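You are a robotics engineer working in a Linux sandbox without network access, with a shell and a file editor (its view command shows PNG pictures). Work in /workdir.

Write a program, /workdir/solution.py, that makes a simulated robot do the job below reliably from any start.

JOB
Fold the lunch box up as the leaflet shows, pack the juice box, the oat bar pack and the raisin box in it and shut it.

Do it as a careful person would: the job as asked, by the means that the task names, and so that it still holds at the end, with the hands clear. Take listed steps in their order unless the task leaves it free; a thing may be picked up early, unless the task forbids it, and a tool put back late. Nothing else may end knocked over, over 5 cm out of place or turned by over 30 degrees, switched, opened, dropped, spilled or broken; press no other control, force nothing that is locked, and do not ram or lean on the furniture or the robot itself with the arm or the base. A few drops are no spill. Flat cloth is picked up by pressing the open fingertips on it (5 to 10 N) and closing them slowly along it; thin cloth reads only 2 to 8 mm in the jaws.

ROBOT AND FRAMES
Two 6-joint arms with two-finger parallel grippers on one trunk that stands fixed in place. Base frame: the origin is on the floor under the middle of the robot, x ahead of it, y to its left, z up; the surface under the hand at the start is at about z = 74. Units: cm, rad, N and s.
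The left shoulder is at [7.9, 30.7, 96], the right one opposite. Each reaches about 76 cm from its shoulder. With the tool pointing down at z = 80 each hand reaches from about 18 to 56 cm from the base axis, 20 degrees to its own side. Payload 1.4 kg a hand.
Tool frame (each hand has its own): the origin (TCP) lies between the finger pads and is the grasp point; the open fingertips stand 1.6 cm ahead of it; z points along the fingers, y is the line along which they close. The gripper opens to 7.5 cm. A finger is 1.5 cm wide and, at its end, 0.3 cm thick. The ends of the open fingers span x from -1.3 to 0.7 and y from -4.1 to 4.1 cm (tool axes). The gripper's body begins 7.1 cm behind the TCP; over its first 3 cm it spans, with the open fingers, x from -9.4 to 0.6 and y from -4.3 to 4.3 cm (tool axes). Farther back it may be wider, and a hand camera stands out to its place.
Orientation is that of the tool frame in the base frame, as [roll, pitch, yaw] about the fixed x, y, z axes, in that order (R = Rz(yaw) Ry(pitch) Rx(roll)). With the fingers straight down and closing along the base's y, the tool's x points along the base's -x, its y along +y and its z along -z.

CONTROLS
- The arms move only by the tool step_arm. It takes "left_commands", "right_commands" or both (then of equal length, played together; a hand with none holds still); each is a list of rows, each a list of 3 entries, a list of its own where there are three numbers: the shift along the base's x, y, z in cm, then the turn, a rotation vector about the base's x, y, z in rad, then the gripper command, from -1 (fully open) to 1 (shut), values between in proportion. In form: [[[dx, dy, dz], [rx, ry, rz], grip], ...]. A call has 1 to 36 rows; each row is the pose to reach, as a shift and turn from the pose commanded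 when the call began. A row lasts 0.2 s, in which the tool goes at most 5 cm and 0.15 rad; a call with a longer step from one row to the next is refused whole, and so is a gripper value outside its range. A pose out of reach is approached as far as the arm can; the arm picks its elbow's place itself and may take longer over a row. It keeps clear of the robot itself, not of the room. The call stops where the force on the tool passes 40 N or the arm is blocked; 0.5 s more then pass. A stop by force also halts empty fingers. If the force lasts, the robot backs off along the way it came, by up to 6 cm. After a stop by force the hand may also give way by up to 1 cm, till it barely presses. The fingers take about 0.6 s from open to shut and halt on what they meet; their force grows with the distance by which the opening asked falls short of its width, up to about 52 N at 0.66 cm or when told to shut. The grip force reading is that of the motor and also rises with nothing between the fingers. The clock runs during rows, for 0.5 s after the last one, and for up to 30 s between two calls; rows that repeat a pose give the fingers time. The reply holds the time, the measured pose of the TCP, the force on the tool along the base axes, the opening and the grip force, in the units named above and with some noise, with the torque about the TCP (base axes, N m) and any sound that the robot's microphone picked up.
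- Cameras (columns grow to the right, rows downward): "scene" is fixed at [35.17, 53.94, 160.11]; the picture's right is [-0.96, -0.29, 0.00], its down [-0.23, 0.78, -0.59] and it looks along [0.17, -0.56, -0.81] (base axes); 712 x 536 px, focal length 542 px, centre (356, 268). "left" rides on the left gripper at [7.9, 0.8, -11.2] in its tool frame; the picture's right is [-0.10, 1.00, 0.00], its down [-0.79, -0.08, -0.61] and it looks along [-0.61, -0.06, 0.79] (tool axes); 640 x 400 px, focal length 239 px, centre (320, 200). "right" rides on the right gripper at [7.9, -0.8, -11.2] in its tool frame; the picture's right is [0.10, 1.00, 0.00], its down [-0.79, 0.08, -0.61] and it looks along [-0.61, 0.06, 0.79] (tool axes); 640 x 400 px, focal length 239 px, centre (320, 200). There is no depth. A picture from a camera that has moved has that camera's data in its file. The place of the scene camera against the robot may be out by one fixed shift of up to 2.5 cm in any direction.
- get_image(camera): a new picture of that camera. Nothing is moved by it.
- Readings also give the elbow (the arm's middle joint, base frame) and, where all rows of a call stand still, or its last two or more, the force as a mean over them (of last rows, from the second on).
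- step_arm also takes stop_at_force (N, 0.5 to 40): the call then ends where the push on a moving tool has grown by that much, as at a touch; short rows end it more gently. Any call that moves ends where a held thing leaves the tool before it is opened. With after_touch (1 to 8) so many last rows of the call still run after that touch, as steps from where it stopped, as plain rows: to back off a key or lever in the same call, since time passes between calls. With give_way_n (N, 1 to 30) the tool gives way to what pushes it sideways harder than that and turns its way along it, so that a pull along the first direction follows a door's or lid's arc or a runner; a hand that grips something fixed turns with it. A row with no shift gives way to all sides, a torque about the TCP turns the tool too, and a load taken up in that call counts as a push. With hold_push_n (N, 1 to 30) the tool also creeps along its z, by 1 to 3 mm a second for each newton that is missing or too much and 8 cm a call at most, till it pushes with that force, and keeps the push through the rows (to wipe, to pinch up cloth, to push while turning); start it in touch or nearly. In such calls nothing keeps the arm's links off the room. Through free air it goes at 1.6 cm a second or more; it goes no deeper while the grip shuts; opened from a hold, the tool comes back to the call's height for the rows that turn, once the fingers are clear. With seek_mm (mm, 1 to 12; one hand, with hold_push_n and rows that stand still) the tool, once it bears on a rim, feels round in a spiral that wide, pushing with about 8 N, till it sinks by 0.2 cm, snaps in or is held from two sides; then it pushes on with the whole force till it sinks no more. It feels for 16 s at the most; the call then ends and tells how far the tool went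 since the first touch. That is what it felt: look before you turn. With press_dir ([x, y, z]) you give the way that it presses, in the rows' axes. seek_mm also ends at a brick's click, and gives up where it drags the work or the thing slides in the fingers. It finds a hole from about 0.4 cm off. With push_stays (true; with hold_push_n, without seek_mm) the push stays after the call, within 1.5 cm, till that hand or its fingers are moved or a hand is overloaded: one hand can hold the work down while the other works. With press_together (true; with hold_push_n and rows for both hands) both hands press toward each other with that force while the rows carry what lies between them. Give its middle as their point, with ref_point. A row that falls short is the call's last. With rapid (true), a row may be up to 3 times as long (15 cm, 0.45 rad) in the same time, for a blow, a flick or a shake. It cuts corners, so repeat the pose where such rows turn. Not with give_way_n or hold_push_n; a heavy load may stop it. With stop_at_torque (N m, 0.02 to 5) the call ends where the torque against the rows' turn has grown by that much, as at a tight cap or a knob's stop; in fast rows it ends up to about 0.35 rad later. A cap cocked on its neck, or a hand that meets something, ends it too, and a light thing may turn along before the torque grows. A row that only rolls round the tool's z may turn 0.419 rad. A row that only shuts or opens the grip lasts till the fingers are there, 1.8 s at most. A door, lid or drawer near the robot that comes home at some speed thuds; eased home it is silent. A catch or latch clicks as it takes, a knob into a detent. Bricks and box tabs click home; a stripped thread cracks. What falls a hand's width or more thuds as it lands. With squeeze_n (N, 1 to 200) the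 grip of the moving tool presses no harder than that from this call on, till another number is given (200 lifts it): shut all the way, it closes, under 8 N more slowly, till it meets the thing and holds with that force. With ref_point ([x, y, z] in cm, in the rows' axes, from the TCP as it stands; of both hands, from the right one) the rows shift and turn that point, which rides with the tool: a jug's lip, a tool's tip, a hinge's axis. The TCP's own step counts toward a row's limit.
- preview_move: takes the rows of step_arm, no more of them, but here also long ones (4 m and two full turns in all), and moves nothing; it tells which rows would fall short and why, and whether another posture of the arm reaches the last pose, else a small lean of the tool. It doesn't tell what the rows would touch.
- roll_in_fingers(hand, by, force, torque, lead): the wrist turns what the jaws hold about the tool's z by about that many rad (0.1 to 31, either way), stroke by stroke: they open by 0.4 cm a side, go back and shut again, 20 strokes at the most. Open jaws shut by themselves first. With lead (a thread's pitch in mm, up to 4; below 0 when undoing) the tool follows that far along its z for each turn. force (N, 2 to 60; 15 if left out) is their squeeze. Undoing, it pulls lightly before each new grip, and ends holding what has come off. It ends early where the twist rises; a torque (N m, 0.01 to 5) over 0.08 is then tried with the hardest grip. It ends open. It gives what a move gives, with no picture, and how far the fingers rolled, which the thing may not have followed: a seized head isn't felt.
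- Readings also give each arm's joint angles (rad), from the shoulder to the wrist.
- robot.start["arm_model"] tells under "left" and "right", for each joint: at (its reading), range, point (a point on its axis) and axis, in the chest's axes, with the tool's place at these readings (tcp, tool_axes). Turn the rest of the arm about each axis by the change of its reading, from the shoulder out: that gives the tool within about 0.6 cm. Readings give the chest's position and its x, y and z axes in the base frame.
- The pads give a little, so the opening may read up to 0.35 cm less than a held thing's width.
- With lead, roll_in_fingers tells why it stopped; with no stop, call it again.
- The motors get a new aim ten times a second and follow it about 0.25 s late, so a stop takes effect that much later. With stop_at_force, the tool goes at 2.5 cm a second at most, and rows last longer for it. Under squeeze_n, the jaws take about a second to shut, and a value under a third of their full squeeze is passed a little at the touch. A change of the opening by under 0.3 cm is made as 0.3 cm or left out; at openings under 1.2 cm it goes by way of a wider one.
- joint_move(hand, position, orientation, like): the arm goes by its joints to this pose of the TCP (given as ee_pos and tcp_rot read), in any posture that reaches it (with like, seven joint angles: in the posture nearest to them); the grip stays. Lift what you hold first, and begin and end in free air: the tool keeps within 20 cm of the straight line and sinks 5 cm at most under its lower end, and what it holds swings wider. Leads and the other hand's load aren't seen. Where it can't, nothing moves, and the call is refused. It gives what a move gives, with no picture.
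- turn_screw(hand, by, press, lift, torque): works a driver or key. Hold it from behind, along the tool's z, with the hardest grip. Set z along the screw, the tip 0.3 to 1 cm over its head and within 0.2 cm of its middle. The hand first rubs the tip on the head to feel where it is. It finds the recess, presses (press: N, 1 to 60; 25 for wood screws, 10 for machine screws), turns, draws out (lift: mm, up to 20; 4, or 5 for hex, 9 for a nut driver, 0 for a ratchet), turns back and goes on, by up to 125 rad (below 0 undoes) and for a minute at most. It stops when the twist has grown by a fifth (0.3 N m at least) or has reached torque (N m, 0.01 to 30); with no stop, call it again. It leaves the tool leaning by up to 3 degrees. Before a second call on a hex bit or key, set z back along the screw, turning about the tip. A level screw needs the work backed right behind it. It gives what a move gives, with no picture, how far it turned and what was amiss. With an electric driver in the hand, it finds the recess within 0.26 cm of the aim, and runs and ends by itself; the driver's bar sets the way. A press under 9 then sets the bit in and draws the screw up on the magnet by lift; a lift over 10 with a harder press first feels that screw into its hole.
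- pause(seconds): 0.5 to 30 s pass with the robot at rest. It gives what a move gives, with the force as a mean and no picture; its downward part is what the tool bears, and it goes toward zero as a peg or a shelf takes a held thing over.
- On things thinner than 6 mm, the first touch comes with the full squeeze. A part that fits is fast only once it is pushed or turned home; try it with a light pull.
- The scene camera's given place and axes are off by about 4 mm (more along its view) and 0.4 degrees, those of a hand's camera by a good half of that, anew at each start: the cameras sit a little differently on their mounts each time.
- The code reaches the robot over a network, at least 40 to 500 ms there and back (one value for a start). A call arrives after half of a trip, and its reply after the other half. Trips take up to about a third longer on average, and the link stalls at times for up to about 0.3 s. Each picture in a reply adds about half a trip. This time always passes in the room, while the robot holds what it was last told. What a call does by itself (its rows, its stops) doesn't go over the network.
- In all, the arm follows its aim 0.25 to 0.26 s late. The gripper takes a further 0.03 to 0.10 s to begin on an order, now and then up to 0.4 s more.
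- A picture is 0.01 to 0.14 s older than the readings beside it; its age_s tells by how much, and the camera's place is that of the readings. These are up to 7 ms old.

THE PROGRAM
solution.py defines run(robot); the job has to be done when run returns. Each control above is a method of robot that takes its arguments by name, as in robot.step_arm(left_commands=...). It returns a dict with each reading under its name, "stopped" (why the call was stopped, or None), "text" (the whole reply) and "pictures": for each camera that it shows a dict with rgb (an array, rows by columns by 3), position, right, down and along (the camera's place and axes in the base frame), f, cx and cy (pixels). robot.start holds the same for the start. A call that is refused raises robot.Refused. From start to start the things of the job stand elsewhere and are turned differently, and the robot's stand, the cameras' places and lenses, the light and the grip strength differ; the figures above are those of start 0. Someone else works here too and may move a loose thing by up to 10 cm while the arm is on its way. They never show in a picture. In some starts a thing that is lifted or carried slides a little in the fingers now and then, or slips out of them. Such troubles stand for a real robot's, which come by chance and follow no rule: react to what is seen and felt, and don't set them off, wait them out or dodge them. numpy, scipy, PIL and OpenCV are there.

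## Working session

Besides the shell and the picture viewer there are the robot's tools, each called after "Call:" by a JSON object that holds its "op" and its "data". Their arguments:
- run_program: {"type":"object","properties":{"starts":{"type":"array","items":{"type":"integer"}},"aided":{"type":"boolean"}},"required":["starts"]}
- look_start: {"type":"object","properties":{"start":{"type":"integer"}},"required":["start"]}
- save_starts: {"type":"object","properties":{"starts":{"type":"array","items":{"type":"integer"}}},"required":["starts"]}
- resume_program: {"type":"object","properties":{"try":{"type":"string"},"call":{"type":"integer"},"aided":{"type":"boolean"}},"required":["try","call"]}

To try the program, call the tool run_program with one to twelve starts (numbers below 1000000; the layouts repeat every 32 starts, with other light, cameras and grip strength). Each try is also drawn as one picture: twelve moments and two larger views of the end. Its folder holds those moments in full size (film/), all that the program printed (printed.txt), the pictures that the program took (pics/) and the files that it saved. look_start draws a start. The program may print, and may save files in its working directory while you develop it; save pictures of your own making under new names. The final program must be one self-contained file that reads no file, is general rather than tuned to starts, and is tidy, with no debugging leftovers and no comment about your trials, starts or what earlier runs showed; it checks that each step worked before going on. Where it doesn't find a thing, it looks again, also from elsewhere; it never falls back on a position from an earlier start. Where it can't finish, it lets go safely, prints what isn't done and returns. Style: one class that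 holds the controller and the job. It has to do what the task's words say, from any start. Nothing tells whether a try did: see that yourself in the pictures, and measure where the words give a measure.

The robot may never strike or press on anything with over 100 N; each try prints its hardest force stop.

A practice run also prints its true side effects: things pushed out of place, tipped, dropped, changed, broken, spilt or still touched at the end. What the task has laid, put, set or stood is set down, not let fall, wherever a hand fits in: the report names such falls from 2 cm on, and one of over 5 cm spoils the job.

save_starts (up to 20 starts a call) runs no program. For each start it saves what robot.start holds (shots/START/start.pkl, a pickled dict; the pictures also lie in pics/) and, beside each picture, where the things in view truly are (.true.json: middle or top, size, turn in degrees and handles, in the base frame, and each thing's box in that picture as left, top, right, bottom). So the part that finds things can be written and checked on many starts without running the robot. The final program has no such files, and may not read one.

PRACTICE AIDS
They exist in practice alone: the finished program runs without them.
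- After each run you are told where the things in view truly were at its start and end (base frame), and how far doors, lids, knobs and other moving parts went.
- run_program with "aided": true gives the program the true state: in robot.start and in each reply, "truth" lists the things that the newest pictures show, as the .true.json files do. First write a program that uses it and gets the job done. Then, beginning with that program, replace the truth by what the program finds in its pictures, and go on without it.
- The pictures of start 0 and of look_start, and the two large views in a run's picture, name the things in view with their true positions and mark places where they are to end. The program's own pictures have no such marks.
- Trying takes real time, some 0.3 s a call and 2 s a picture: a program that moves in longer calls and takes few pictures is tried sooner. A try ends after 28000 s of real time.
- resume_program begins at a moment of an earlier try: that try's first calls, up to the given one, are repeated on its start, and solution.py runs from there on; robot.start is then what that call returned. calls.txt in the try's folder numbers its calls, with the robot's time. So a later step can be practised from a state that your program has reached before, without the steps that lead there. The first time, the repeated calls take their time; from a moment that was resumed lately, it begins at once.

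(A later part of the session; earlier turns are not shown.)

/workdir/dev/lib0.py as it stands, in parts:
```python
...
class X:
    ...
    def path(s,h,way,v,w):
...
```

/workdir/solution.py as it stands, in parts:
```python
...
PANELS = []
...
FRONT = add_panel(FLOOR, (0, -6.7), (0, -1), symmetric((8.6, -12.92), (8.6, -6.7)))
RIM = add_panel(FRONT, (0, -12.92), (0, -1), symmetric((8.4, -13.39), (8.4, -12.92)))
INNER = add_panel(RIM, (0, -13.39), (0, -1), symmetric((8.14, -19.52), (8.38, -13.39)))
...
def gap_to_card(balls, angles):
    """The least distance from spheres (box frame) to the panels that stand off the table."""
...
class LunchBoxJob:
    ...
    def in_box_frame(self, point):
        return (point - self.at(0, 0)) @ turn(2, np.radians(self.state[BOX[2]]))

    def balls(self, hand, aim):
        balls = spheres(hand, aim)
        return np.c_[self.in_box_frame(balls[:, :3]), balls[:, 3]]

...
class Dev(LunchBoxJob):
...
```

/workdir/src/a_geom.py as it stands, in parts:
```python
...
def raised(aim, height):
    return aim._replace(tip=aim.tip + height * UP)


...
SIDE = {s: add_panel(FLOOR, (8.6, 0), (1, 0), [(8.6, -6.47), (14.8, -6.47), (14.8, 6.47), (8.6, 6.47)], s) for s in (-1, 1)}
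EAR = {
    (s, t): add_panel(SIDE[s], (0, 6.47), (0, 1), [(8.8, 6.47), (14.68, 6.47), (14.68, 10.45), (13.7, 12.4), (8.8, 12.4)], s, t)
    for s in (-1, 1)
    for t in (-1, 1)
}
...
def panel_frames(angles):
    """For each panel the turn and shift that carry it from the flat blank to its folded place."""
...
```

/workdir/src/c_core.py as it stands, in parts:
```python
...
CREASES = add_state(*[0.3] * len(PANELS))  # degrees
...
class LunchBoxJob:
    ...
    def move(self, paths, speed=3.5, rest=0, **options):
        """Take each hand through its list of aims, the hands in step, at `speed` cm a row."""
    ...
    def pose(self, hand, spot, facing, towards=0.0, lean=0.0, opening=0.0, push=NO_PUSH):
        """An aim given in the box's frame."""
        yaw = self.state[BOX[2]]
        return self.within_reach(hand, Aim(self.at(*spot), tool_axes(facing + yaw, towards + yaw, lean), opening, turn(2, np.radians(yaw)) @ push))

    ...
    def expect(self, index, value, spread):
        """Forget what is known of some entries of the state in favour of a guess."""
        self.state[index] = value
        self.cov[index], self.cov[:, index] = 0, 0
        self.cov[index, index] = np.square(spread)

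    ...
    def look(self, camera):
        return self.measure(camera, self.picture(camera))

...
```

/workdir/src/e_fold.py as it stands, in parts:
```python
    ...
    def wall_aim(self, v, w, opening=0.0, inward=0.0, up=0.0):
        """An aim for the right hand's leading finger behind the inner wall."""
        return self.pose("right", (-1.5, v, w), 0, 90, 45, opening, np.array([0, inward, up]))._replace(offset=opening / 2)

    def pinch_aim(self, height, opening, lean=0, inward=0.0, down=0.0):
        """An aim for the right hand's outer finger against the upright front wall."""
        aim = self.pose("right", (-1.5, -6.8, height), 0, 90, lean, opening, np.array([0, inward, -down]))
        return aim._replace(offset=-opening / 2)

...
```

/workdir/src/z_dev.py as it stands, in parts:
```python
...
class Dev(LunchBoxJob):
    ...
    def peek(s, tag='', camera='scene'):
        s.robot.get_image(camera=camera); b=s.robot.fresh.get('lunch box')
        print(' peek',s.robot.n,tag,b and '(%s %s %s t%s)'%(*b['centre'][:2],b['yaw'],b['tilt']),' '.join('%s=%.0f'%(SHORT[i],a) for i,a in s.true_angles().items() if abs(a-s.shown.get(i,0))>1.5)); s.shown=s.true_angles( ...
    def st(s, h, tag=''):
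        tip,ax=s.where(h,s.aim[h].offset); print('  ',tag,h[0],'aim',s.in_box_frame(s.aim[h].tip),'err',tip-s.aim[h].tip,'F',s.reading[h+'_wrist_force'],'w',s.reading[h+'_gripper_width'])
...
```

```bash
cd /workdir && cat src/e_fold.py src/z_dev.py dev/f4.py mk mont
```

```text
    # ------------------------------------------------------------ holding and sliding the card

    def press(self, aims, force, height=9):
        """Put each hand's shut fingers on its aim and press down."""
        self.move({hand: self.route(hand, raised(aim, 1.5), height) for hand, aim in aims.items()})
        self.move({hand: [aim, aim._replace(push=-force * UP)] for hand, aim in aims.items()}, speed=1)

    def room_for(self, hand, aim, other, folds):
        """How far a hand stays from the spheres `other`, the table, and the card at each of the angles `folds`."""
        balls = self.balls(hand, aim)
        over_table = (balls[:, 2] - balls[:, 3])[np.linalg.norm(balls[:, :3] - self.in_box_frame(aim.tip), axis=1) > 3].min()
        return min(gap_between(balls, other), 2 * min(gap_to_card(balls, angles) for angles in folds) + 1, over_table + 2)

    def best_hold(self, hand, spots, work, folds):
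        """The aim on one of `spots` that keeps clearest of the other hand at the aims `work`, and its room."""
        other, aims = np.vstack([self.balls(OTHER[hand], aim) for aim in work]), []
        for spot, facing, towards, lean in product(spots, (-90, -60, -30, 0, 30, 60), (-30, 0, 30, 60), (12, 24, 34, 44)):
            tip = self.at(*spot, 0.2)
            outward = bearing(tip - shoulder(hand))
            aims.append(Aim(tip, tool_axes(outward - SIGN[hand] * facing, outward - SIGN[hand] * towards, lean)))
        rooms = [(aim, self.room_for(hand, aim, other, folds)) for aim in aims if self.can_reach(hand, aim)]
        return max(rooms, key=lambda pair: min(pair[1], 4) - pair[0].axes[2, 2], default=(None, 0))

    def hold_down(self, hand, best, room, force):
        """Press the card to the table for the other hand's work."""
        print('   pin', best and (self.in_box_frame(best.tip), round(room, 2), round(bearing(-best.axes[:, 0])), round(bearing(best.axes[:, 2])), round(np.degrees(np.arccos(-best.axes[2, 2])))))
        if room < 1.8:
            raise Failed("there is no room to hold the card down")
        self.park(OTHER[hand])
        self.press({hand: best}, force)
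        self.st(hand)

    def release(self, hand):
        self.park(OTHER[hand])
        self.let_go([hand])
        self.park(hand)

    def park(self, *hands):
        self.move({hand: self.route(hand, self.parked(hand), 12) for hand in hands})

    def let_go(self, hands, height=9):
        aims = {hand: self.aim[hand]._replace(push=NO_PUSH) for hand in hands}
        self.move({hand: [aim, raised(aim, TABLE + height - aim.tip[2])] for hand, aim in aims.items()}, speed=2)

    def sliding_track(self, hand, tips):
        """Aims for a fingertip along `tips`, as far as the hand can follow them."""
        tracks = []
        for facing in (0, -45, -90):
            tracks.append([])
            for tip in tips:
                aims = (Aim(tip, tool_axes(facing * SIGN[hand], bearing(tip - shoulder(hand)), lean)) for lean in (15, 10, 5, 0, 20, 25, 30, 35))
                aim = next((aim for aim in aims if self.can_reach(hand, aim)), None)
                if aim is None or tip[0] < self.edge + 2.5 or np.linalg.norm((tip - shoulder(hand))[:2]) < 24:
                    break
                tracks[-1].append(aim)
        return max(tracks, key=len)

    def slide(self, shift, spin):
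        """With a fingertip on each of two far-apart panels, shift and turn the blank as far as the hands can."""
        middle, parts, tracks = self.at(0, MIDDLE), np.linspace(0, 1, 13), {hand: [] for hand in HANDS}
        for panel, axes in zip(PANELS, panel_frames(self.angles)[0]):
            spot = self.at(*panel.outline.mean(0), 0.2)
            tips = [middle + part * shift + turn(2, np.radians(part * spin)) @ (spot - middle) for part in parts]
            for hand in HANDS if np.ptp(panel.outline, axis=0).min() > 3 and axes[2, 2] > 0.99 else ():
                tracks[hand].append([(aim, spheres(hand, aim)) for aim in self.sliding_track(hand, tips)])

        def merit(pair):
            fits = [np.linalg.norm(a.tip - b.tip) > 22 and a.tip[1] > b.tip[1] + 8 and gap_between(p, q) > 2.5 for (a, p), (b, q) in zip(*pair)]
            steps = (fits + [False]).index(False)
            return steps, steps and np.linalg.norm(pair[0][0][0].tip - pair[1][0][0].tip)

        pair = max(((a, b) for a in tracks["left"] for b in tracks["right"]), key=merit)
        steps = merit(pair)[0]
        if steps < 2:
            return False
        paths = {hand: [aim for aim, _ in track[:steps]] for hand, track in zip(HANDS, pair)}
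        self.press({hand: path[0] for hand, path in paths.items()}, SLIDE_PRESS)
        before = np.array([self.where(hand)[0] for hand in HANDS])
        self.drag(paths)
        after = np.array([self.where(hand)[0] for hand in HANDS])
        self.let_go(HANDS, 12)
        turned = wrap(bearing(after[0] - after[1]) - bearing(before[0] - before[1]))
        self.state[BOX[:2]] = (after.mean(0) + turn(2, np.radians(turned)) @ (self.at(0, 0) - before.mean(0)))[:2]
        self.state[BOX[2]] = wrap(self.state[BOX[2]] + turned)
        self.loosen(1.5, 3 + 0.1 * abs(turned))
        return True

    def drag(self, paths):
        """Draw pressing fingertips along their paths, and pull harder where they trail at the end."""
        pulls = {}
        for hand, path in paths.items():
            ways = np.diff([aim.tip for aim in path], axis=0)
            pulls[hand] = [aim._replace(push=SLIDE_PRESS * (0.45 * way / (np.linalg.norm(way) + 0.03) - UP)) for aim, way in zip(path[1:], ways)]
        self.move(pulls, speed=1.5, rest=1)

    # ------------------------------------------------------------ folding

    @staticmethod
    def swing(panel, along, radius, angle, drop=0.0):
        """The spot (box frame) `angle` degrees round a hinge that lies on the table."""
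        _, hinge, outward, _ = PANELS[panel]
        c, s = np.cos(np.radians(angle)), np.sin(np.radians(angle))
        return (*(hinge + along * np.abs(outward[::-1]) + radius * c * outward), radius * s - drop)

    def edge_aim(self, hand, panel, along, facing, radius, angle=0, inward=0.0, down=0.0):
        """An aim for the open hand's outer finger, with its pad on a panel's edge."""
        outward = np.append(PANELS[panel].outward, 0)
        push = -inward * (np.cos(np.radians(angle)) * outward + np.sin(np.radians(angle)) * UP) - down * UP
        box, opening = turn(2, np.radians(self.state[BOX[2]])), OPEN - angle / 15
        axes = leaning(bearing(-outward), UNDERCUT) @ tool_axes(facing, facing, angle / 3)
        offset = np.sign(axes[:, 1] @ outward) * opening / 2
        return self.within_reach(hand, Aim(self.at(*self.swing(panel, along, radius, angle, 0.1)), box @ axes, opening, box @ push, offset))

    def catch_edge(self, hand, panel, along, length, facing):
        """Lift a flat panel by the friction of a finger pad on its edge; the gap that this leaves gives a second stroke its hold."""
        aim = partial(self.edge_aim, hand, panel, along, facing)
        self.travel(hand, raised(aim(length + 1), 5), rest=2)
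        self.look(hand)
        for force in (9, 10, 8):
            for arc in ([(angle, force) for angle in (0, 8, 16, 24, 32)], [(angle, force - max(1, angle / 10)) for angle in (0, 10, 20, 35, 50, 60)]):
                self.move({hand: [raised(aim(length + 1), 1)]})
                self.move({hand: [aim(length + 1, 0, 0, 1.5), aim(length - 0.3, 0, 0, 1.5), aim(length - 0.3, 0, arc[0][1], 1.5)]}, speed=0.6)
                self.move({hand: [aim(length - 0.3, angle, push, -min(angle / 5, 2)) for angle, push in arc]}, speed=0.6)
                self.st(hand); self.peek('', hand)
                self.move({hand: [aim(length - 0.3, arc[-1][0]), raised(aim(length + 1.5, 20), 1)]}, speed=1.5)
            self.move({hand: [raised(aim(length + 1), 6)]}, rest=2)
            self.expect(CREASES[panel], 25, 12)
            self.loosen(0.4, 1)
            if self.look(hand) and self.angles[panel] > 15:
                return
        raise Failed("a panel's edge could not be lifted")

    def carry_aim(self, hand, panel, along, posture, radius, angle, drop=0.0, force=0.0):
        """An aim for the shut fingers, with their side against a panel."""
        outward, a = np.append(PANELS[panel].outward, 0), np.radians(angle)
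        spot = self.swing(panel, along, radius, angle, drop) + 0.35 * max(0, np.sin(a + np.pi / 4)) * outward
        return self.pose(hand, spot, *posture, push=force * (np.cos(a) * UP - np.sin(a) * outward))

    def folded(self, panel, *angles):
        return [np.where(np.arange(len(PANELS)) == panel, angle, self.angles) for angle in angles]

    def fold_up(self, panel, length, catch_at, carry_at, spots, angle):
        """Raise a flat panel with the left hand while the right holds the card down at one of `spots`."""
        posture = -90, -90, 20
        work = [self.edge_aim("left", panel, catch_at, -90, length, a) for a in (0, 60)]
        work += [raised(work[0], 6)] + [self.carry_aim("left", panel, carry_at, posture, length - 1.7, a) for a in (30, 60, 100, angle)]
        self.hold_down("right", *self.best_hold("right", spots, work, self.folded(panel, 90, angle - 8)), 24)
        if self.angles[panel] < 8:
            self.catch_edge("left", panel, catch_at, length, -90)
        self.crease("left", panel, carry_at, length, angle, posture, 2)
        self.release("right")

    def crease(self, hand, panel, along, length, angle, posture, wait):
        """Carry a panel that stands off the table `angle` degrees round its hinge and let it spring back."""
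        aim, start = partial(self.carry_aim, hand, panel, along, posture), self.angles[panel]

        def carrying(angle):
            return aim(length - 0.7, angle, 1.1, 1.5) if angle < 80 else aim(length - 1.7, angle, 0, 2.2)

        outside = aim(length + 1, start, 1.3)
        self.move({hand: [raised(outside, 5)._replace(opening=self.aim[hand].opening), raised(outside, 5), outside]})
        arc = [carrying(a) for a in np.linspace(start, angle, int((angle - start) / 10))]
        self.move({hand: arc}, speed=0.7, rest=int(5 * wait))
        self.st(hand); self.peek('held', hand)
        rest = 0.53 * angle
        back = [aim(length - 1.7, a) for a in np.linspace(angle, rest - 12, 5)]
        clear = aim(length + 1, rest - 25)
        self.move({hand: back + [clear, raised(clear, 5)]}, speed=1.5, rest=2)
        self.expect(CREASES[panel], rest, 8)
        self.loosen(0.3, 1)
        self.look(hand)

    def ear_aim(self, s, t, way, angle, opening=0.0):
        """An aim with the fingers astride the top of an ear that stands at `angle`; `way` says which way round."""
        turns, shifts = panel_frames(self.folded(EAR[s, t], angle)[0])
        axes = turn(2, np.radians(self.state[BOX[2]])) @ turns[EAR[s, t]]
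        x, z = axes @ (0, way * t, 0), axes @ (-s, 0, 0)
        spot = turns[EAR[s, t]] @ (s * 12.7, t * (10.6 + 0.4 * way), 0) + shifts[EAR[s, t]]
        return Aim(self.at(*spot), np.c_[x, np.cross(z, x), z], opening)

    def plan_ear(self, s, t):
        """The hand and the way round for twisting an ear that leave the most room to hold the card down."""
        plans = []
        for hand, way in product(HANDS, (-1, 1)):
            work = [self.ear_aim(s, t, way, angle, 2) for angle in (max(8, self.angles[EAR[s, t]]), 50, 100, 155)]
            if all(self.can_reach(hand, aim) for aim in work):
                spots = list(product((-5, 0, 5), (-10, -17) if hand == "left" else (10, 18)))
                plans.append((self.best_hold(OTHER[hand], spots, work + [raised(work[0], 5)], [self.angles]), hand, way))
        print('   plans', [(round(p[0][1], 1), *p[1:]) for p in plans])
        return max(plans, key=lambda plan: plan[0][1], default=((None, 0), None, None))

    def fold_ear(self, s, t):
        """Grip an ear and twist it so far round its hinge that it springs back to a right angle."""
        hold, hand, way = self.plan_ear(s, t)
        self.hold_down(OTHER[hand], *hold, 14)
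        ear, aim = EAR[s, t], partial(self.ear_aim, s, t, way)
        start = max(8, self.angles[ear])
        self.travel(hand, raised(aim(start, 4.5), 5), rest=2)
        self.look(hand)
        astride = aim(start, 4.5)._replace(tip=aim(self.angles[ear]).tip)
        self.move({hand: [raised(astride, 3), astride, aim(start)]}, speed=1.5, rest=2)
        self.st(hand); self.peek('gripped', hand)
        self.move({hand: [aim(angle) for angle in np.linspace(start, 155, 12)]}, speed=1, rest=10)
        self.st(hand); self.peek('held', hand)
        self.move({hand: [aim(angle) for angle in np.linspace(155, 90, 6)] + [aim(90, 2.5), raised(aim(90, 2.5), 6)]}, speed=1.5, rest=2)
        self.expect(CREASES[ear], 88, 6)
        self.cov[CREASES[SIDE[s]], CREASES[SIDE[s]]] += 2**2
        self.loosen(0.2, 1)
        self.look(hand)
        self.release(OTHER[hand])

    def wall_aim(self, v, w, opening=0.0, inward=0.0, up=0.0):
        """An aim for the right hand's leading finger behind the inner wall."""
        return self.pose("right", (-1.5, v, w), 0, 90, 45, opening, np.array([0, inward, up]))._replace(offset=opening / 2)

    def pinch_aim(self, height, opening, lean=0, inward=0.0, down=0.0):
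        """An aim for the right hand's outer finger against the upright front wall."""
        aim = self.pose("right", (-1.5, -6.8, height), 0, 90, lean, opening, np.array([0, inward, -down]))
        return aim._replace(offset=-opening / 2)

    def fold_front(self):
        """Raise the front wall, roll the inner wall over the ears and pinch the two together."""
        work = [self.edge_aim("right", FRONT, 0, 0, 12.8), self.wall_aim(-11, 7.5, 6), self.pinch_aim(4, 6, 45), self.pinch_aim(4, 5, 20), self.pinch_aim(1.5, 4.2)]
        self.hold_down("left", *self.best_hold("left", list(product((-2, 0, 2), (0, 1.5, 3))), work + [raised(work[-1], 7)], [self.angles]), 24)
        aim = partial(self.edge_aim, "right", FRONT, 0, 0)
        self.travel("right", raised(aim(13.8), 5), rest=2)
        self.look("right")
        self.move({"right": [raised(aim(13.8), 1)]})
        self.move({"right": [aim(13.8, 0, 0, 1.5), aim(12.5, 0, 0, 1.5), aim(12.5, 0, 7, 1.5)]}, speed=0.6)
        self.move({"right": [aim(12.3, angle, 7, -min(angle / 3, 2)) for angle in (0, 6, 12, 20, 28, 36)]}, speed=0.6)
        self.st("right"); self.peek('', "right")
        self.move({"right": [aim(12.3, 36), raised(aim(14.5, 15), 1), raised(aim(14.5), 7)]}, speed=1.5, rest=2)
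        self.expect(CREASES[[FRONT, RIM, INNER]], (12, 2, 2), (6, 3, 3))
        self.look("right")
        self.mark('caught')
        self.roll_front()

    def roll_front(self):
        turns, shifts = panel_frames(self.angles)
        _, v, w = turns[INNER] @ (0, -19.52, 0) + shifts[INNER]
        outside, under = self.wall_aim(v - 1.5, max(0.1, w - 1.6)), self.wall_aim(v + 0.8, max(0.1, w - 1.6), 0, 0.7)
        self.move({"right": [raised(outside, 4), outside, under]}, speed=2)
        for args in ((-15.5, 4.5, 0, 0.8, 1.2), (-13, 6.3, 3, 1.2, 1.2), (-10.5, 7.4, 6, 1.5, 0.7), (-6, 7.8, 6, 2, 0)):
            self.move({"right": [self.wall_aim(*args)]}, speed=0.8)
            self.st("right"); self.peek('up', "right")
        for args in ((3.8, 6, 45, 4, 1), (4.2, 5.2, 25, 4, 2), (4.2, 4.6, 0, 4, 3), (3, 4.3, 0, 3, 3), (1.5, 4, 0, 3, 3), (1.5, 2, 0, 3, 1), (1.5, 0, 0, 3, 1)):
            self.move({"right": [self.pinch_aim(*args)]}, speed=0.8, rest=1)
            self.st("right"); self.peek('pinch', "right")
        self.move({"right": [self.pinch_aim(1.5, 0), self.pinch_aim(1.5, 2.5)._replace(offset=0), self.pinch_aim(11, 2.5)._replace(offset=0)]}, speed=1.5, rest=2)
        self.expect(CREASES[[FRONT, RIM, INNER, SIDE[-1], SIDE[1], EAR[-1, -1], EAR[1, -1]]], 90, 3)
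        self.look("right")

import pickle, os, time
np.set_printoptions(precision=1, suppress=True, linewidth=220)
TRUE_NAMES = {SIDE[-1]:'left side',SIDE[1]:'right side',EAR[-1,-1]:'left front ear',EAR[-1,1]:'left back ear',EAR[1,-1]:'right front ear',EAR[1,1]:'right back ear',FRONT:'front wall',RIM:'wall top',INNER:'inner wall',BACK:'back wall',LID:'lid',WING[-1]:'left lid wing',WING[1]:'right lid wing',FLAP:'lid flap'}
SHORT = {SIDE[-1]:'S-',SIDE[1]:'S+',EAR[-1,-1]:'Ef-',EAR[-1,1]:'Eb-',EAR[1,-1]:'Ef+',EAR[1,1]:'Eb+',FRONT:'F',RIM:'R',INNER:'I',BACK:'B',LID:'L',WING[-1]:'W-',WING[1]:'W+',FLAP:'Fl'}
class Spy:
    def __init__(s, robot):
        s.robot=robot; s.start=robot.start; s.Refused=robot.Refused; s.n=0; s.T={}; s.fresh={}; s.note(robot.start); s.t=0
    def note(s, r):
        if r.get('truth'):
            s.fresh={t['name'].replace('lunch box ',''):t for t in r['truth']}; s.T.update(s.fresh)
        s.t=r.get('time',getattr(s,'t',0))
        extra={k:v for k,v in r.items() if not(k.startswith(('left_','right_','chest','left joints','right joints')) or k in('text','time','pictures','truth','arm_model')) and v}
        if extra: print('   !', s.n, str(extra).replace('hand out of reach, approached as far as the arm can','')[:200])
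        return r
    def __getattr__(s, name):
        def call(**kw):
            s.n+=1; return s.note(getattr(s.robot,name)(**kw))
        return call
class Dev(LunchBoxJob):
    use_truth=False; quiet=False; shown={}
    def __init__(s, robot, resume=None):
        spy=Spy(robot); s.log=[]
        if resume:
            d=pickle.load(open(resume,'rb')); spy.n=d.pop('n'); spy.T=d.pop('T'); s.gains={c:np.float32([.96,1,1.04]) for c in('scene',*HANDS)}; s.__dict__.update(d); s.robot=spy; s.aim={h:Aim(*a[:3],a[3] if np.ndim(a[3]) else -a[3]*UP,*a[4:]) for h,a in s.aim.items()}
        else: super().__init__(spy)
    def mark(s, name):
        d={k:v for k,v in s.__dict__.items() if k not in('robot','log')}; d['n']=s.robot.n; d['T']=s.robot.T; d['aim']={h:tuple(a) for h,a in s.aim.items()}
        pickle.dump(d,open(f'ck_{name}.pkl','wb')); print('==',name,'call',s.robot.n,'t',s.robot.t)
    def true_angles(s): return {i:s.robot.fresh[n]['now'] for i,n in TRUE_NAMES.items() if n in s.robot.fresh}
    def measure(s, camera, view):
        ta=s.true_angles(); rec=dict(n=s.robot.n,camera=camera,view=view,state=s.state.copy(),cov=s.cov.copy(),truth=dict(s.robot.fresh),cit=s.camera_in_tool); s.log.append(rec)
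        if s.use_truth:
            for i,a in ta.items(): s.expect(CREASES[i],a,.7)
        fit_box.debug=None; before=s.state[BOX].copy()
        f=super().measure(camera, view); rec['after']=s.state.copy(); rec['dbg']=fit_box.debug
        b=s.robot.fresh.get('lunch box')
        if not s.quiet or not f:
            dbg=fit_box.debug
            print(' look',s.robot.n,camera[0],'%d/%d'%(dbg[1].sum(),dbg[2].sum()) if dbg else '', 'box' if f else 'BAD',s.state[BOX].round(1),b and '(%s %s %s t%s)'%(*b['centre'][:2],b['yaw'],b['tilt']),
              ' '.join('%s%.0f'%(SHORT[i]+'=',s.angles[i])+('(%.0f)'%ta[i] if i in ta and abs(ta[i]-s.angles[i])>1.5 else '') for i in SHORT if abs(s.angles[i]-rec['state'][CREASES[i]])>1.5 or abs(ta.get(i,s.angles[i])-s.angles[i])>3))
        return f
    def peek(s, tag='', camera='scene'):
        s.robot.get_image(camera=camera); b=s.robot.fresh.get('lunch box')
        print(' peek',s.robot.n,tag,b and '(%s %s %s t%s)'%(*b['centre'][:2],b['yaw'],b['tilt']),' '.join('%s=%.0f'%(SHORT[i],a) for i,a in s.true_angles().items() if abs(a-s.shown.get(i,0))>1.5)); s.shown=s.true_angles()
    def st(s, h, tag=''):
        tip,ax=s.where(h,s.aim[h].offset); print('  ',tag,h[0],'aim',s.in_box_frame(s.aim[h].tip),'err',tip-s.aim[h].tip,'F',s.reading[h+'_wrist_force'],'w',s.reading[h+'_gripper_width'])
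    def save(s):
        for r in s.log: r['view']=r['view']._replace(rgb=cv2.imencode('.png',np.clip(r['view'].rgb,0,255).astype(np.uint8))[1]) if r['view'].rgb.ndim==3 else r['view']
        pickle.dump([dict(r,view=tuple(r['view'])) for r in s.log],open('log.pkl','wb'))
def run(robot):
    j=Dev(robot,'/workdir/runs/039_start22/ck_caught.pkl'); j.use_truth=True; j.edge=19
    try:
        j.roll_front()
        j.release('left')
        j.mark('front')
    finally: j.save()
#!/bin/bash
# mk name: solution.py = src parts + dev hooks + dev/name.py ; mk final: without hooks
cd /workdir
if [ "$1" = final ]; then cat src/[a-y]_*.py > solution.py; else cat src/[a-x]_*.py src/z_dev.py dev/$1.py > solution.py; fi
python3 -m py_compile solution.py
#!/usr/bin/env python3
# mont run cols scale items...   items: pic numbers like 15 or 15:x0,y0,x1,y1
import sys,glob,cv2,numpy as np
run=sys.argv[1]
run=sorted(glob.glob('/workdir/runs/*'),key=lambda p:int(p.split('/')[-1].split('_')[0]))[int(run)] if run.startswith('-') else glob.glob(f'/workdir/runs/{int(run):03d}_*')[0]
cols=int(sys.argv[2]);sc=float(sys.argv[3]);ims=[]
items=sys.argv[4:] or [p.split('/')[-1][:-4] for p in sorted(glob.glob(run+'/pics/*.png')) if not p.split('/')[-1].startswith('000')]
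for it in items:
    n,_,crop=it.partition(':')
    f=(glob.glob(f'{run}/pics/{int(n):03d}_*.png') if n.isdigit() else glob.glob(f'{run}/pics/{n}.png')+glob.glob(f'{run}/{n}*.png')+glob.glob(f'{run}/{n}*.jpg'))[0]
    im=cv2.imread(f)
    if crop: a,b,c,d=map(int,crop.split(','));im=im[b:d,a:c]
    im=cv2.resize(im,None,fx=sc,fy=sc,interpolation=cv2.INTER_CUBIC if sc>1 else cv2.INTER_AREA)
    cv2.putText(im,f.split('/')[-1][:-4],(4,16),0,.55,(0,255,255),1,cv2.LINE_AA);ims.append(im)
h=max(i.shape[0] for i in ims);w=max(i.shape[1] for i in ims)
W=np.zeros((h*((len(ims)+cols-1)//cols),w*cols,3),np.uint8)
for k,i in enumerate(ims): W[k//cols*h:k//cols*h+i.shape[0],k%cols*w:k%cols*w+i.shape[1]]=i
cv2.imwrite('/workdir/dev/v.png',W)
```

```bash
cd /workdir && ls runs | tail -8 && ls runs/042*/ runs/042*/pics && cat runs/042*/printed.txt && cat start0/pics/000_scene.true.json 2>/dev/null | head -50; cat shots/22/pics/*scene*.true.json | head -c 3000
```

```text
035_start22
036_start22
037_start22
038_start22
039_start22
040_start22
041_start22
042_start22
runs/042_start22/:
calls.txt
ck_front.pkl
film
film.png
log.pkl
pics
printed.txt
solution.py

runs/042_start22/pics:
247_right.json
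247_right.png
250_right.json
250_right.png
252_right.json
252_right.png
254_right.json
254_right.png
256_right.json
256_right.png
258_right.json
258_right.png
260_right.json
260_right.png
262_right.json
262_right.png
264_right.json
264_right.png
266_right.json
266_right.png
268_right.json
268_right.png
270_right.json
270_right.png
273_right.json
273_right.png
    r aim [ -1.5 -15.5   4.5] err [-0.1  0.2  0.3] F [-1.3, -0.7, -1.3] w 0.0
 peek 198 up (40.6 17.8 -1.0 t0) S-=83 S+=78 Ef-=87 Eb-=86 Ef+=87 Eb+=86 F=11 R=12 I=40
    r aim [ -1.5 -13.    6.3] err [-0.1  0.3  0.6] F [-0.4, -1.3, -0.4] w 2.99
 peek 200 up (40.6 17.8 -1.0 t0) F=25 R=16 I=51
    r aim [ -1.5 -10.5   7.4] err [0.  0.5 0.9] F [-2.5, -1.6, 1.4] w 5.96
 peek 202 up (40.6 17.8 -1.0 t0) F=44
    r aim [-1.5 -6.   7.8] err [0.1 0.7 1.1] F [-4.4, -4.7, 1.7] w 5.96
 peek 204 up (40.6 17.8 -1.0 t0) F=75 I=49
    r aim [-1.5 -6.8  3.8] err [0.  0.6 0.6] F [-1.3, -4.7, 0.8] w 5.98
 peek 206 pinch (40.6 17.8 -1.0 t0) S-=80 Ef-=120 Ef+=117 F=95 R=13 I=44
    r aim [-1.5 -6.8  4.2] err [0.2 1.8 0.8] F [-1.8, -3.0, 2.2] w 5.13
 peek 208 pinch (40.6 17.8 -1.0 t0) S-=74 S+=74 Ef-=142 Ef+=142 F=108 I=45
    r aim [-1.5 -6.8  4.2] err [-1.8  0.3 -1.9] F [1.9, -0.7, 0.9] w 4.54
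 peek 210 pinch (40.6 17.8 -1.0 t0) S-=69 S+=69 Ef-=149 Ef+=149 F=114 I=43
    r aim [-1.5 -6.8  3. ] err [0.7 2.9 2.8] F [0.9, -1.1, 9.8] w 4.27
 peek 212 pinch (40.6 17.8 -1.0 t0) 
    r aim [-1.5 -6.8  1.5] err [0.8 3.1 4.2] F [-1.3, -1.7, 11.7] w 3.98
 peek 214 pinch (40.6 17.8 -1.0 t0) 
    r aim [-1.5 -6.8  1.5] err [2.1 4.3 6.5] F [2.9, 0.9, 11.8] w 2.0
 peek 216 pinch (40.6 17.8 -1.0 t0) Ef-=151 Ef+=151 I=52
    r aim [-1.5 -6.8  1.5] err [0.8 3.4 4.8] F [-4.6, -5.4, 9.4] w 0.0
 peek 218 pinch (40.6 17.9 -2.0 t0) Ef-=148 Ef+=148 R=13 I=40
 look 220 r 122/149 box [40.5 17.8 -1.4] (40.6 17.9 -2.0 t0) S-=66 S+=65 Ef-=88 Ef+=88 F=82 R=7 I=27
== front call 223 t 554.1
{"time_s": 0.0, "things": [{"name": "lunch box", "centre": [38.9, 14.1, 74.1], "size": [17.2, 13.4, 0.2], "yaw": 13.0, "tilt": 0, "foot_top_z": [74.0, 74.2], "box": [303, 272, 397, 334]}, {"name": "juice box", "centre": [52.2, -18.5, 75.5], "size": [8.5, 4.2, 3.0], "yaw": -35.0, "tilt": 0, "foot_top_z": [74.0, 77.0], "box": [296, 164, 331, 198]}, {"name": "lunch box inside", "top": [38.9, 14.2, 74.2], "size": [14.6, 10.1], "yaw": 13.0}, {"name": "oat bar pack", "centre": [36.4, -24.3, 74.9], "size": [10.5, 3.2, 1.8], "yaw": -127.0, "tilt": 0, "foot_top_z": [74.0, 75.8], "box": [387, 163, 405, 172]}, {"name": "raisin box", "centre": [22.9, -16.9, 75.0], "size": [6.0, 4.0, 2.0], "yaw": 37.0, "tilt": 0, "foot_top_z": [74.0, 76.0], "box": [424, 187, 456, 212]}, {"name": "lunch box left side", "centre": [27.5, 11.4, 74.1], "moves": "turns", "axis": [-0.22, 0.97, 0.0], "pivot": [30.5, 12.1, 74.1], "now": -0.0, "shut_open": [90.0, 0.0], "box": [389, 271, 429, 327]}, {"name": "lunch box left front ear", "centre": [29.6, 2.3, 74.1], "handles": [[31.3, 0.3, 74.1]], "moves": "turns", "axis": [-0.97, -0.22, 0.0], "pivot":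 [28.9, 5.1, 74.1], "now": -0.0, "shut_open": [90.0, 0.0], "box": [387, 250, 418, 273]}, {"name": "lunch box left back ear", "centre": [25.4, 20.6, 74.1], "handles": [[26.1, 23.1, 74.1]], "moves": "turns", "axis": [0.97, 0.22, 0.0], "pivot": [26.0, 17.7, 74.1], "now": 0.0, "shut_open": [90.0, 0.0], "box": [397, 325, 432, 355]}, {"name": "lunch box front wall", "centre": [41.1, 4.5, 74.1], "moves": "turns", "axis": [-0.97, -0.22, 0.0], "pivot": [40.4, 7.5, 74.1], "now": -0.0, "shut_open": [90.0, 0.0], "box": [303, 249, 389, 277]}, {"name": "lunch box back wall", "centre": [36.7, 23.6, 74.1], "moves": "turns", "axis": [0.97, 0.22, 0.0], "pivot": [37.4, 20.6, 74.1], "now": -0.0, "shut_open": [90.0, 0.0], "box": [303, 328, 401, 364]}, {"name": "lunch box wall top", "centre": [41.9, 1.2, 74.1], "moves": "turns", "axis": [-0.97, -0.22, 0.0], "pivot": [41.8, 1.5, 74.1], "now": -0.0, "shut_open": [90.0, 0.0], "box": [304, 248, 384, 254]}, {"name": "lunch box inner wall", "centre": [42.6, -2.0, 74.1], "handles": [[43.1, -4.2, 74.1]], "moves": "turns", "axis": [-0.97, -0.22, 0.0], "pivot": [41.9, 1.0, 74.1], "now": -0.0, "shut_open": [90.0, 0.0], "box": [304, 228, 384, 252]}, {"name": "lunch box right side", "centre": [50.3, 16.7, 74.1], "moves": "turns", "axis": [0.22, -0.97, 0.0], "pivot": [47.3, 16.0, 74.1], "now": -0.0, "shut_open": [90.0, 0.0], "box": [270, 278, 303, 334]}, {"name": "lunch box left lid wing", "centre": [24.2, 30.8, 74.1], "handles": [[21.5, 31.9, 74.1]], "moves": "turns", "axis": [-0.22, 0.97, 0.0], "pivot": [26.5, 31.0, 74.1], "now": 0.0, "shut_open": [90.0, 0.0], "box": [399, 360, 439, 424]}, {"name": "lunch box lid", "centre": [34.6, 32.8, 74.1], "moves": "turns", "axis": [0.97, 0.22, 0.0], "pivot": [36.0, 26.6, 74.1], "now": 0.0, "shut_open": [90.0, 0.0],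 "box": [305, 358, 409, 434]}, {"name": "lunch box right front ear", "ce
```

View /workdir/start0/pics/000_scene.png

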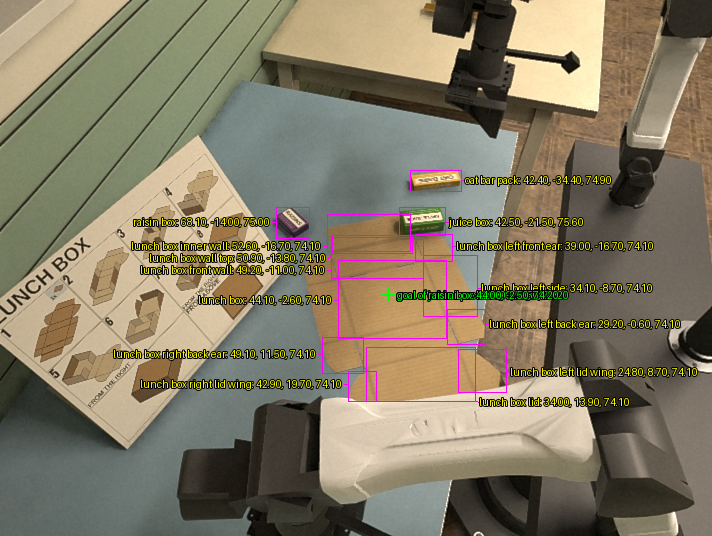

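```bash
cd /workdir && ./mont 42 3 0.8 247 250 252 254 256 258 260 268 273 && ls runs/042*/film && cat runs/042*/calls.txt | tail -32
```

```text
00_516s.png
01_516s.png
02_516s.png
03_543s.png
04_543s.png
05_543s.png
06_543s.png
07_543s.png
08_543s.png
09_554s.png
10_554s.png
11_554s.png
192 513.0 s step_arm
193 513.2 s get_image
194 515.9 s step_arm
195 516.1 s get_image
196 519.0 s step_arm
197 520.7 s step_arm
198 521.0 s get_image
199 522.5 s step_arm
200 522.7 s get_image
201 523.9 s step_arm
202 524.2 s get_image
203 526.3 s step_arm
204 526.5 s get_image
205 528.5 s step_arm
206 528.8 s get_image
207 530.9 s step_arm
208 531.1 s get_image
209 533.3 s step_arm
210 533.5 s get_image
211 535.0 s step_arm
212 535.2 s get_image
213 536.6 s step_arm
214 536.8 s get_image
215 538.2 s step_arm
216 538.5 s get_image
217 539.9 s step_arm
218 540.1 s get_image
219 543.4 s step_arm
220 543.6 s get_image
221 548.6 s step_arm
222 551.2 s step_arm
223 554.1 s step_arm
```

View /workdir/dev/v.png

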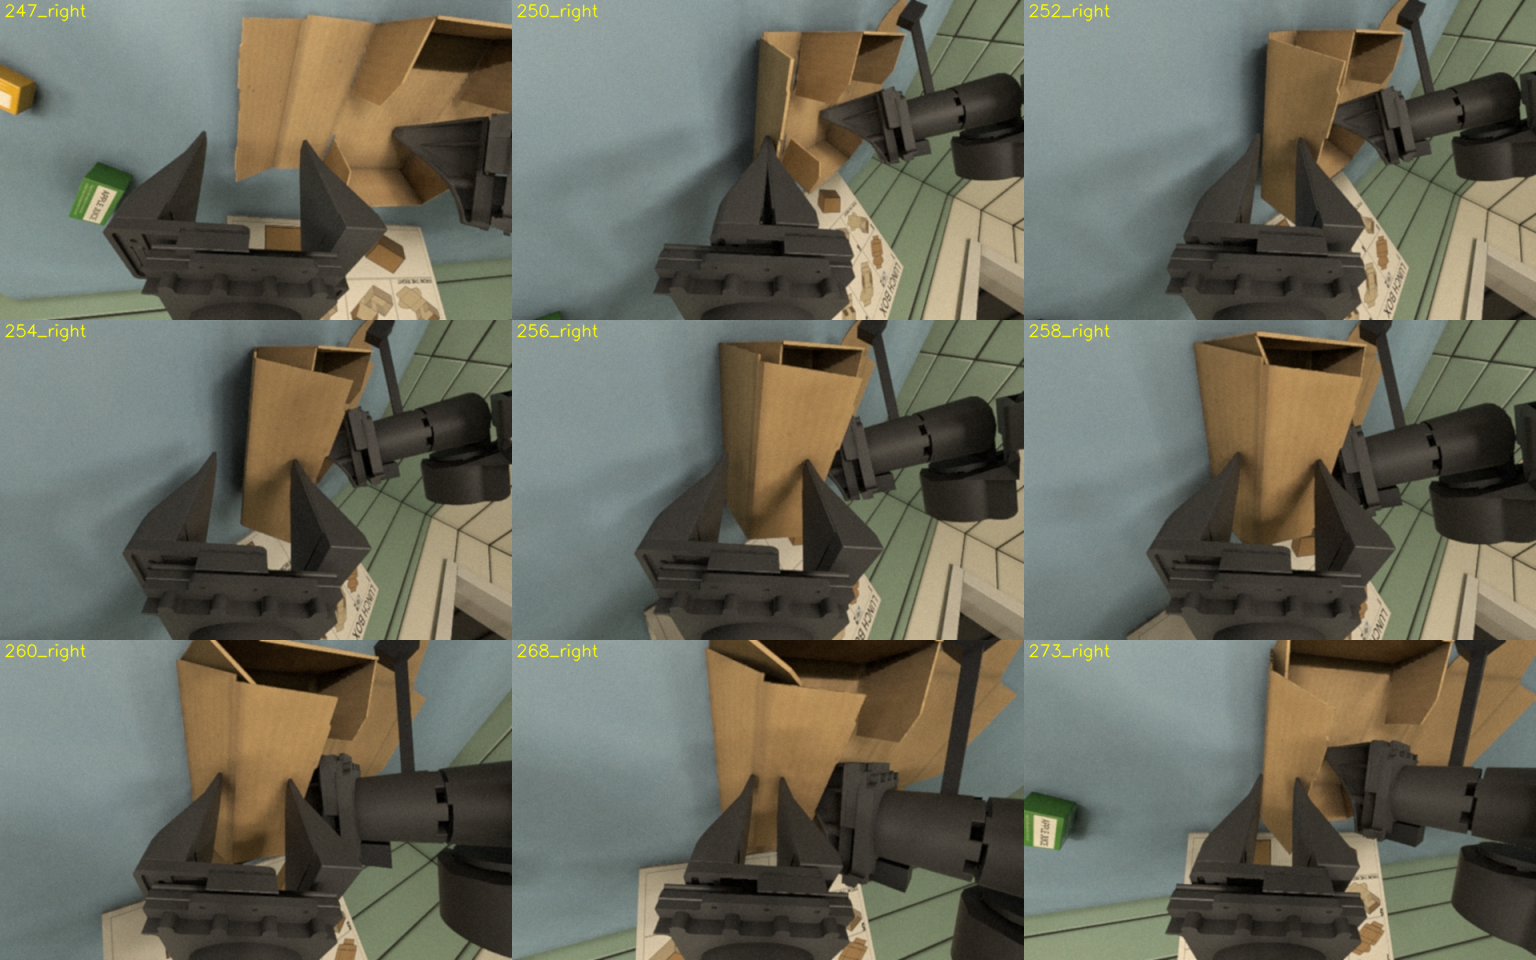

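View /workdir/runs/042_start22/film.png

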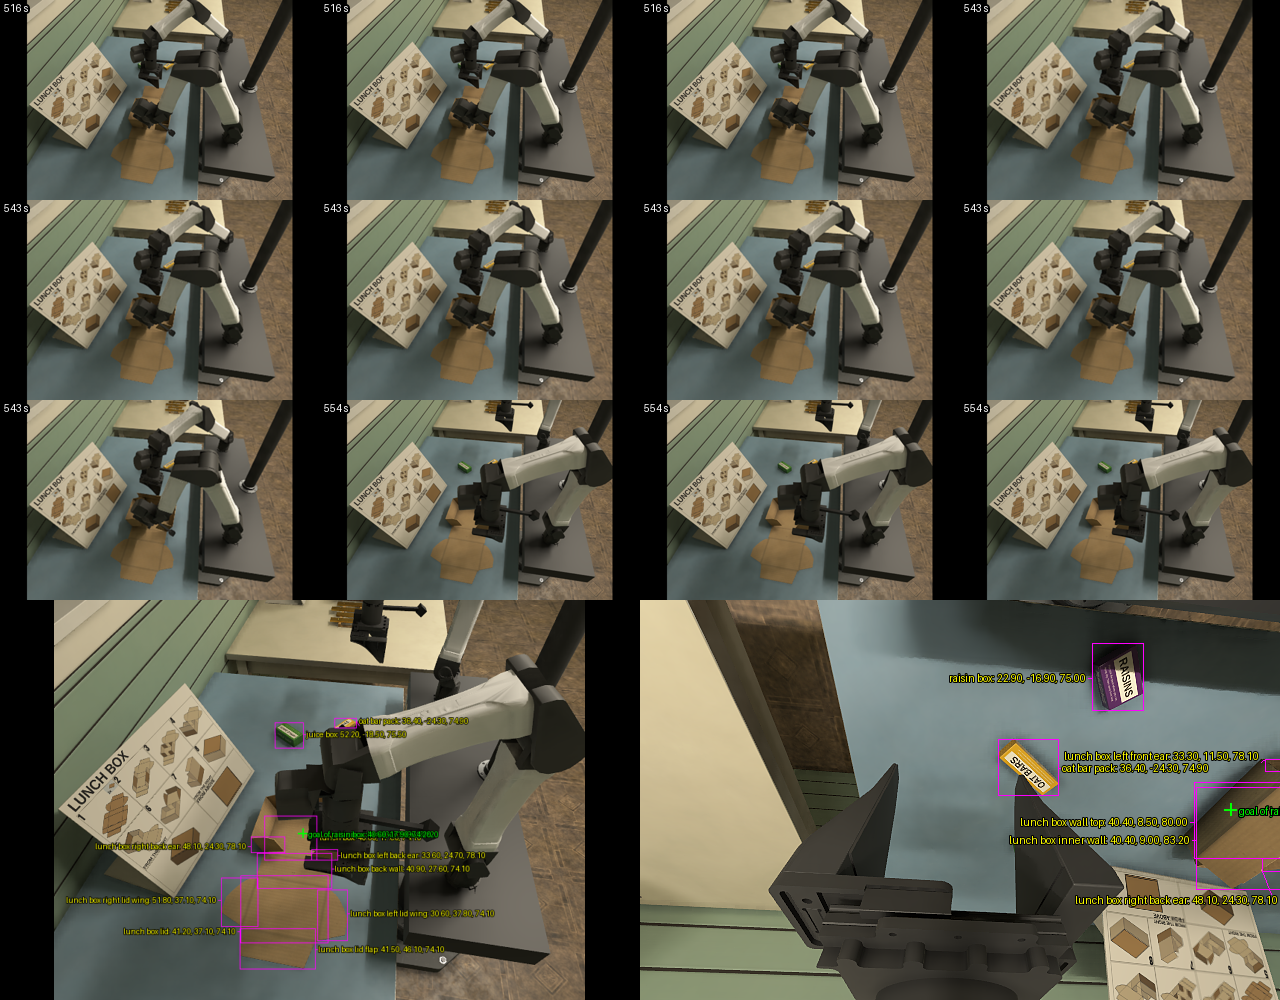

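```bash
cd /workdir && cat dev/off.py && cat > dev/t13.py <<'E'
import sys; sys.path.insert(0,'/workdir')
from solution import *
import solution
class R: 
    start={}; Refused=Exception
j=Dev(R(),'/workdir/runs/039_start22/ck_caught.pkl')
a=j.aim['left']; print(j.in_box_frame(a.tip), a.axes, a.push)
b=j.balls('left',a)
for F,Rr,I in ((90,15,45),(90,30,45),(90,45,45),(90,60,60),(95,13,44),(108,13,45),(114,13,43)):
    ang=np.zeros(len(PANELS)); ang[[FRONT,RIM,INNER]]=F,Rr,I
    print(F,Rr,I,gap_to_card(b,ang))
E
cd dev && python3 t13.py; grep -n "pin" ../runs/039*/printed.txt
```

```text
import pickle,json,glob,sys,time
src=''.join(open(f).read() for f in sorted(glob.glob('/workdir/src/[a-x]_*.py'))+['/workdir/src/z_dev.py'])
exec(compile(src,'sol','exec'))
POSES=pickle.load(open('/workdir/dev/poses.pkl','rb'))
def start(k): return pickle.load(open(f'/workdir/shots/{k}/start.pkl','rb'))
def truepose(k): p=POSES[k]; return np.array([p[0],p[1],np.degrees(p[2])])
class Fake:
    def __init__(s,k): s.start=start(k); s.Refused=Exception
def rundir(n): return sorted(glob.glob('/workdir/runs/%03d_*'%n))
def load_log(d):
    L=pickle.load(open(d+'/log.pkl','rb'))
    for r in L: v=r['view']; r['view']=View(cv2.imdecode(v[0],1),*v[1:])
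    return L
[1.9 1.5 0.2] [[-0.8  0.4  0.5]
 [ 0.1  0.9 -0.5]
 [-0.6 -0.3 -0.7]] [ -0.  -0. -24.]
90 15 45 2.989808298965729
90 30 45 2.5008740074932416
90 45 45 2.240934370922223
90 60 60 2.512877956561624
95 13 44 2.3923729992754668
108 13 45 0.6740750670692646
114 13 43 0.0909872540978236
2:   pin (array([  5. , -17. ,   0.2]), np.float64(4.45), 8, 98, 34)
11:   pin (array([2. , 1.5, 0.2]), np.float64(2.42), -8, -47, 44)
27: peek 206 pinch (40.6 17.8 -1.0 t0) S-=83 S+=78 Ef-=87 Eb-=86 Ef+=87 Eb+=86 R=5 I=26
29: peek 208 pinch (40.6 17.8 -1.0 t0) S-=83 S+=78 Ef-=87 Eb-=86 Ef+=87 Eb+=86 R=5 I=26
31: peek 210 pinch (40.6 17.8 -1.0 t0) S-=83 S+=78 Ef-=71 Eb-=86 Ef+=87 Eb+=86 R=5 I=26
33: peek 212 pinch (40.6 17.8 -1.0 t0) S-=83 S+=78 Ef-=69 Eb-=86 Ef+=87 Eb+=86 R=5 I=26
35: peek 214 pinch (40.6 17.8 -1.0 t0) S-=83 S+=78 Ef-=66 Eb-=86 Ef+=87 Eb+=86 R=5 I=26
37: peek 216 pinch (40.6 17.8 -1.0 t0) S-=83 S+=78 Ef-=69 Eb-=86 Ef+=87 Eb+=86 R=5 I=26
```

```bash
cd /workdir && python3 - <<'E'
s=open('src/e_fold.py').read()
i=s.index('    def roll_front(self):')
s=s[:i]+'''    def roll_aim(self, front, roll, radius, outer, force, pull=0.3):
        """An aim for the right hand with one finger on the inner wall and the other at `outer` (v, w)."""
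        angles = np.zeros(len(PANELS))
        angles[[FRONT, RIM, INNER]] = front, roll / 2, roll / 2
        turns, shifts = panel_frames(angles)
        inner = turns[INNER] @ (-1.5, -13.39 - radius, -0.1) + shifts[INNER]
        span = inner[1:] - outer
        aim = self.pose("right", inner, 0, 90, np.degrees(np.arctan2(span[1], span[0])), np.linalg.norm(span), force * turns[INNER] @ (0, pull, 1))
        return aim._replace(offset=aim.opening / 2)

    def roll_front(self):
        turns, shifts = panel_frames(self.angles)
        _, v, w = turns[INNER] @ (0, -19.52, 0) + shifts[INNER]
        outside, under = self.wall_aim(v - 1.5, max(0.1, w - 1.6)), self.wall_aim(v + 0.8, max(0.1, w - 1.6), 0, 0.7)
        self.move({"right": [raised(outside, 4), outside, under]}, speed=2)
        self.move({"right": [self.wall_aim(*args) for args in ((-15.5, 4.5, 0, 0.8, 1.2), (-13, 6.3, 3, 1.2, 1.2), (-10.5, 7.4, 6, 1.5, 0.7), (-6, 7.8, 6, 1.5, 0))]}, speed=0.8)
        self.st("right"); self.peek('up', "right")
        for args in ((80, 70, 4.2, (-9, 4), 1), (84, 90, 4, (-8.5, 3.5), 1), (86, 110, 3.8, (-8, 3.2), 1), (88, 135, 3.8, (-7.4, 2.8), 1), (90, 160, 4, (-7, 2.2), 0.5), (90, 178, 4.5, (-6.9, 1.7), 0)):
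            self.move({"right": [self.roll_aim(*args)]}, speed=0.6, rest=1)
            self.st("right"); self.peek('roll', "right")
        for args in ((1.5, 0, 0, 0, 0), (1.0, 0, 0, 0, 2)):
            self.move({"right": [self.pinch_aim(*args)]}, speed=0.8, rest=3)
            self.st("right"); self.peek('pinch', "right")
        self.move({"right": [self.pinch_aim(1.5, 0), self.pinch_aim(1.5, 2.5)._replace(offset=0), self.pinch_aim(11, 2.5)._replace(offset=0)]}, speed=1.5, rest=2)
        self.expect(CREASES[[FRONT, RIM, INNER, SIDE[-1], SIDE[1], EAR[-1, -1], EAR[1, -1]]], 90, 3)
        self.look("right")

'''
open('src/e_fold.py','w').write(s)
E
./mk f4
```

```text
(no output)
```

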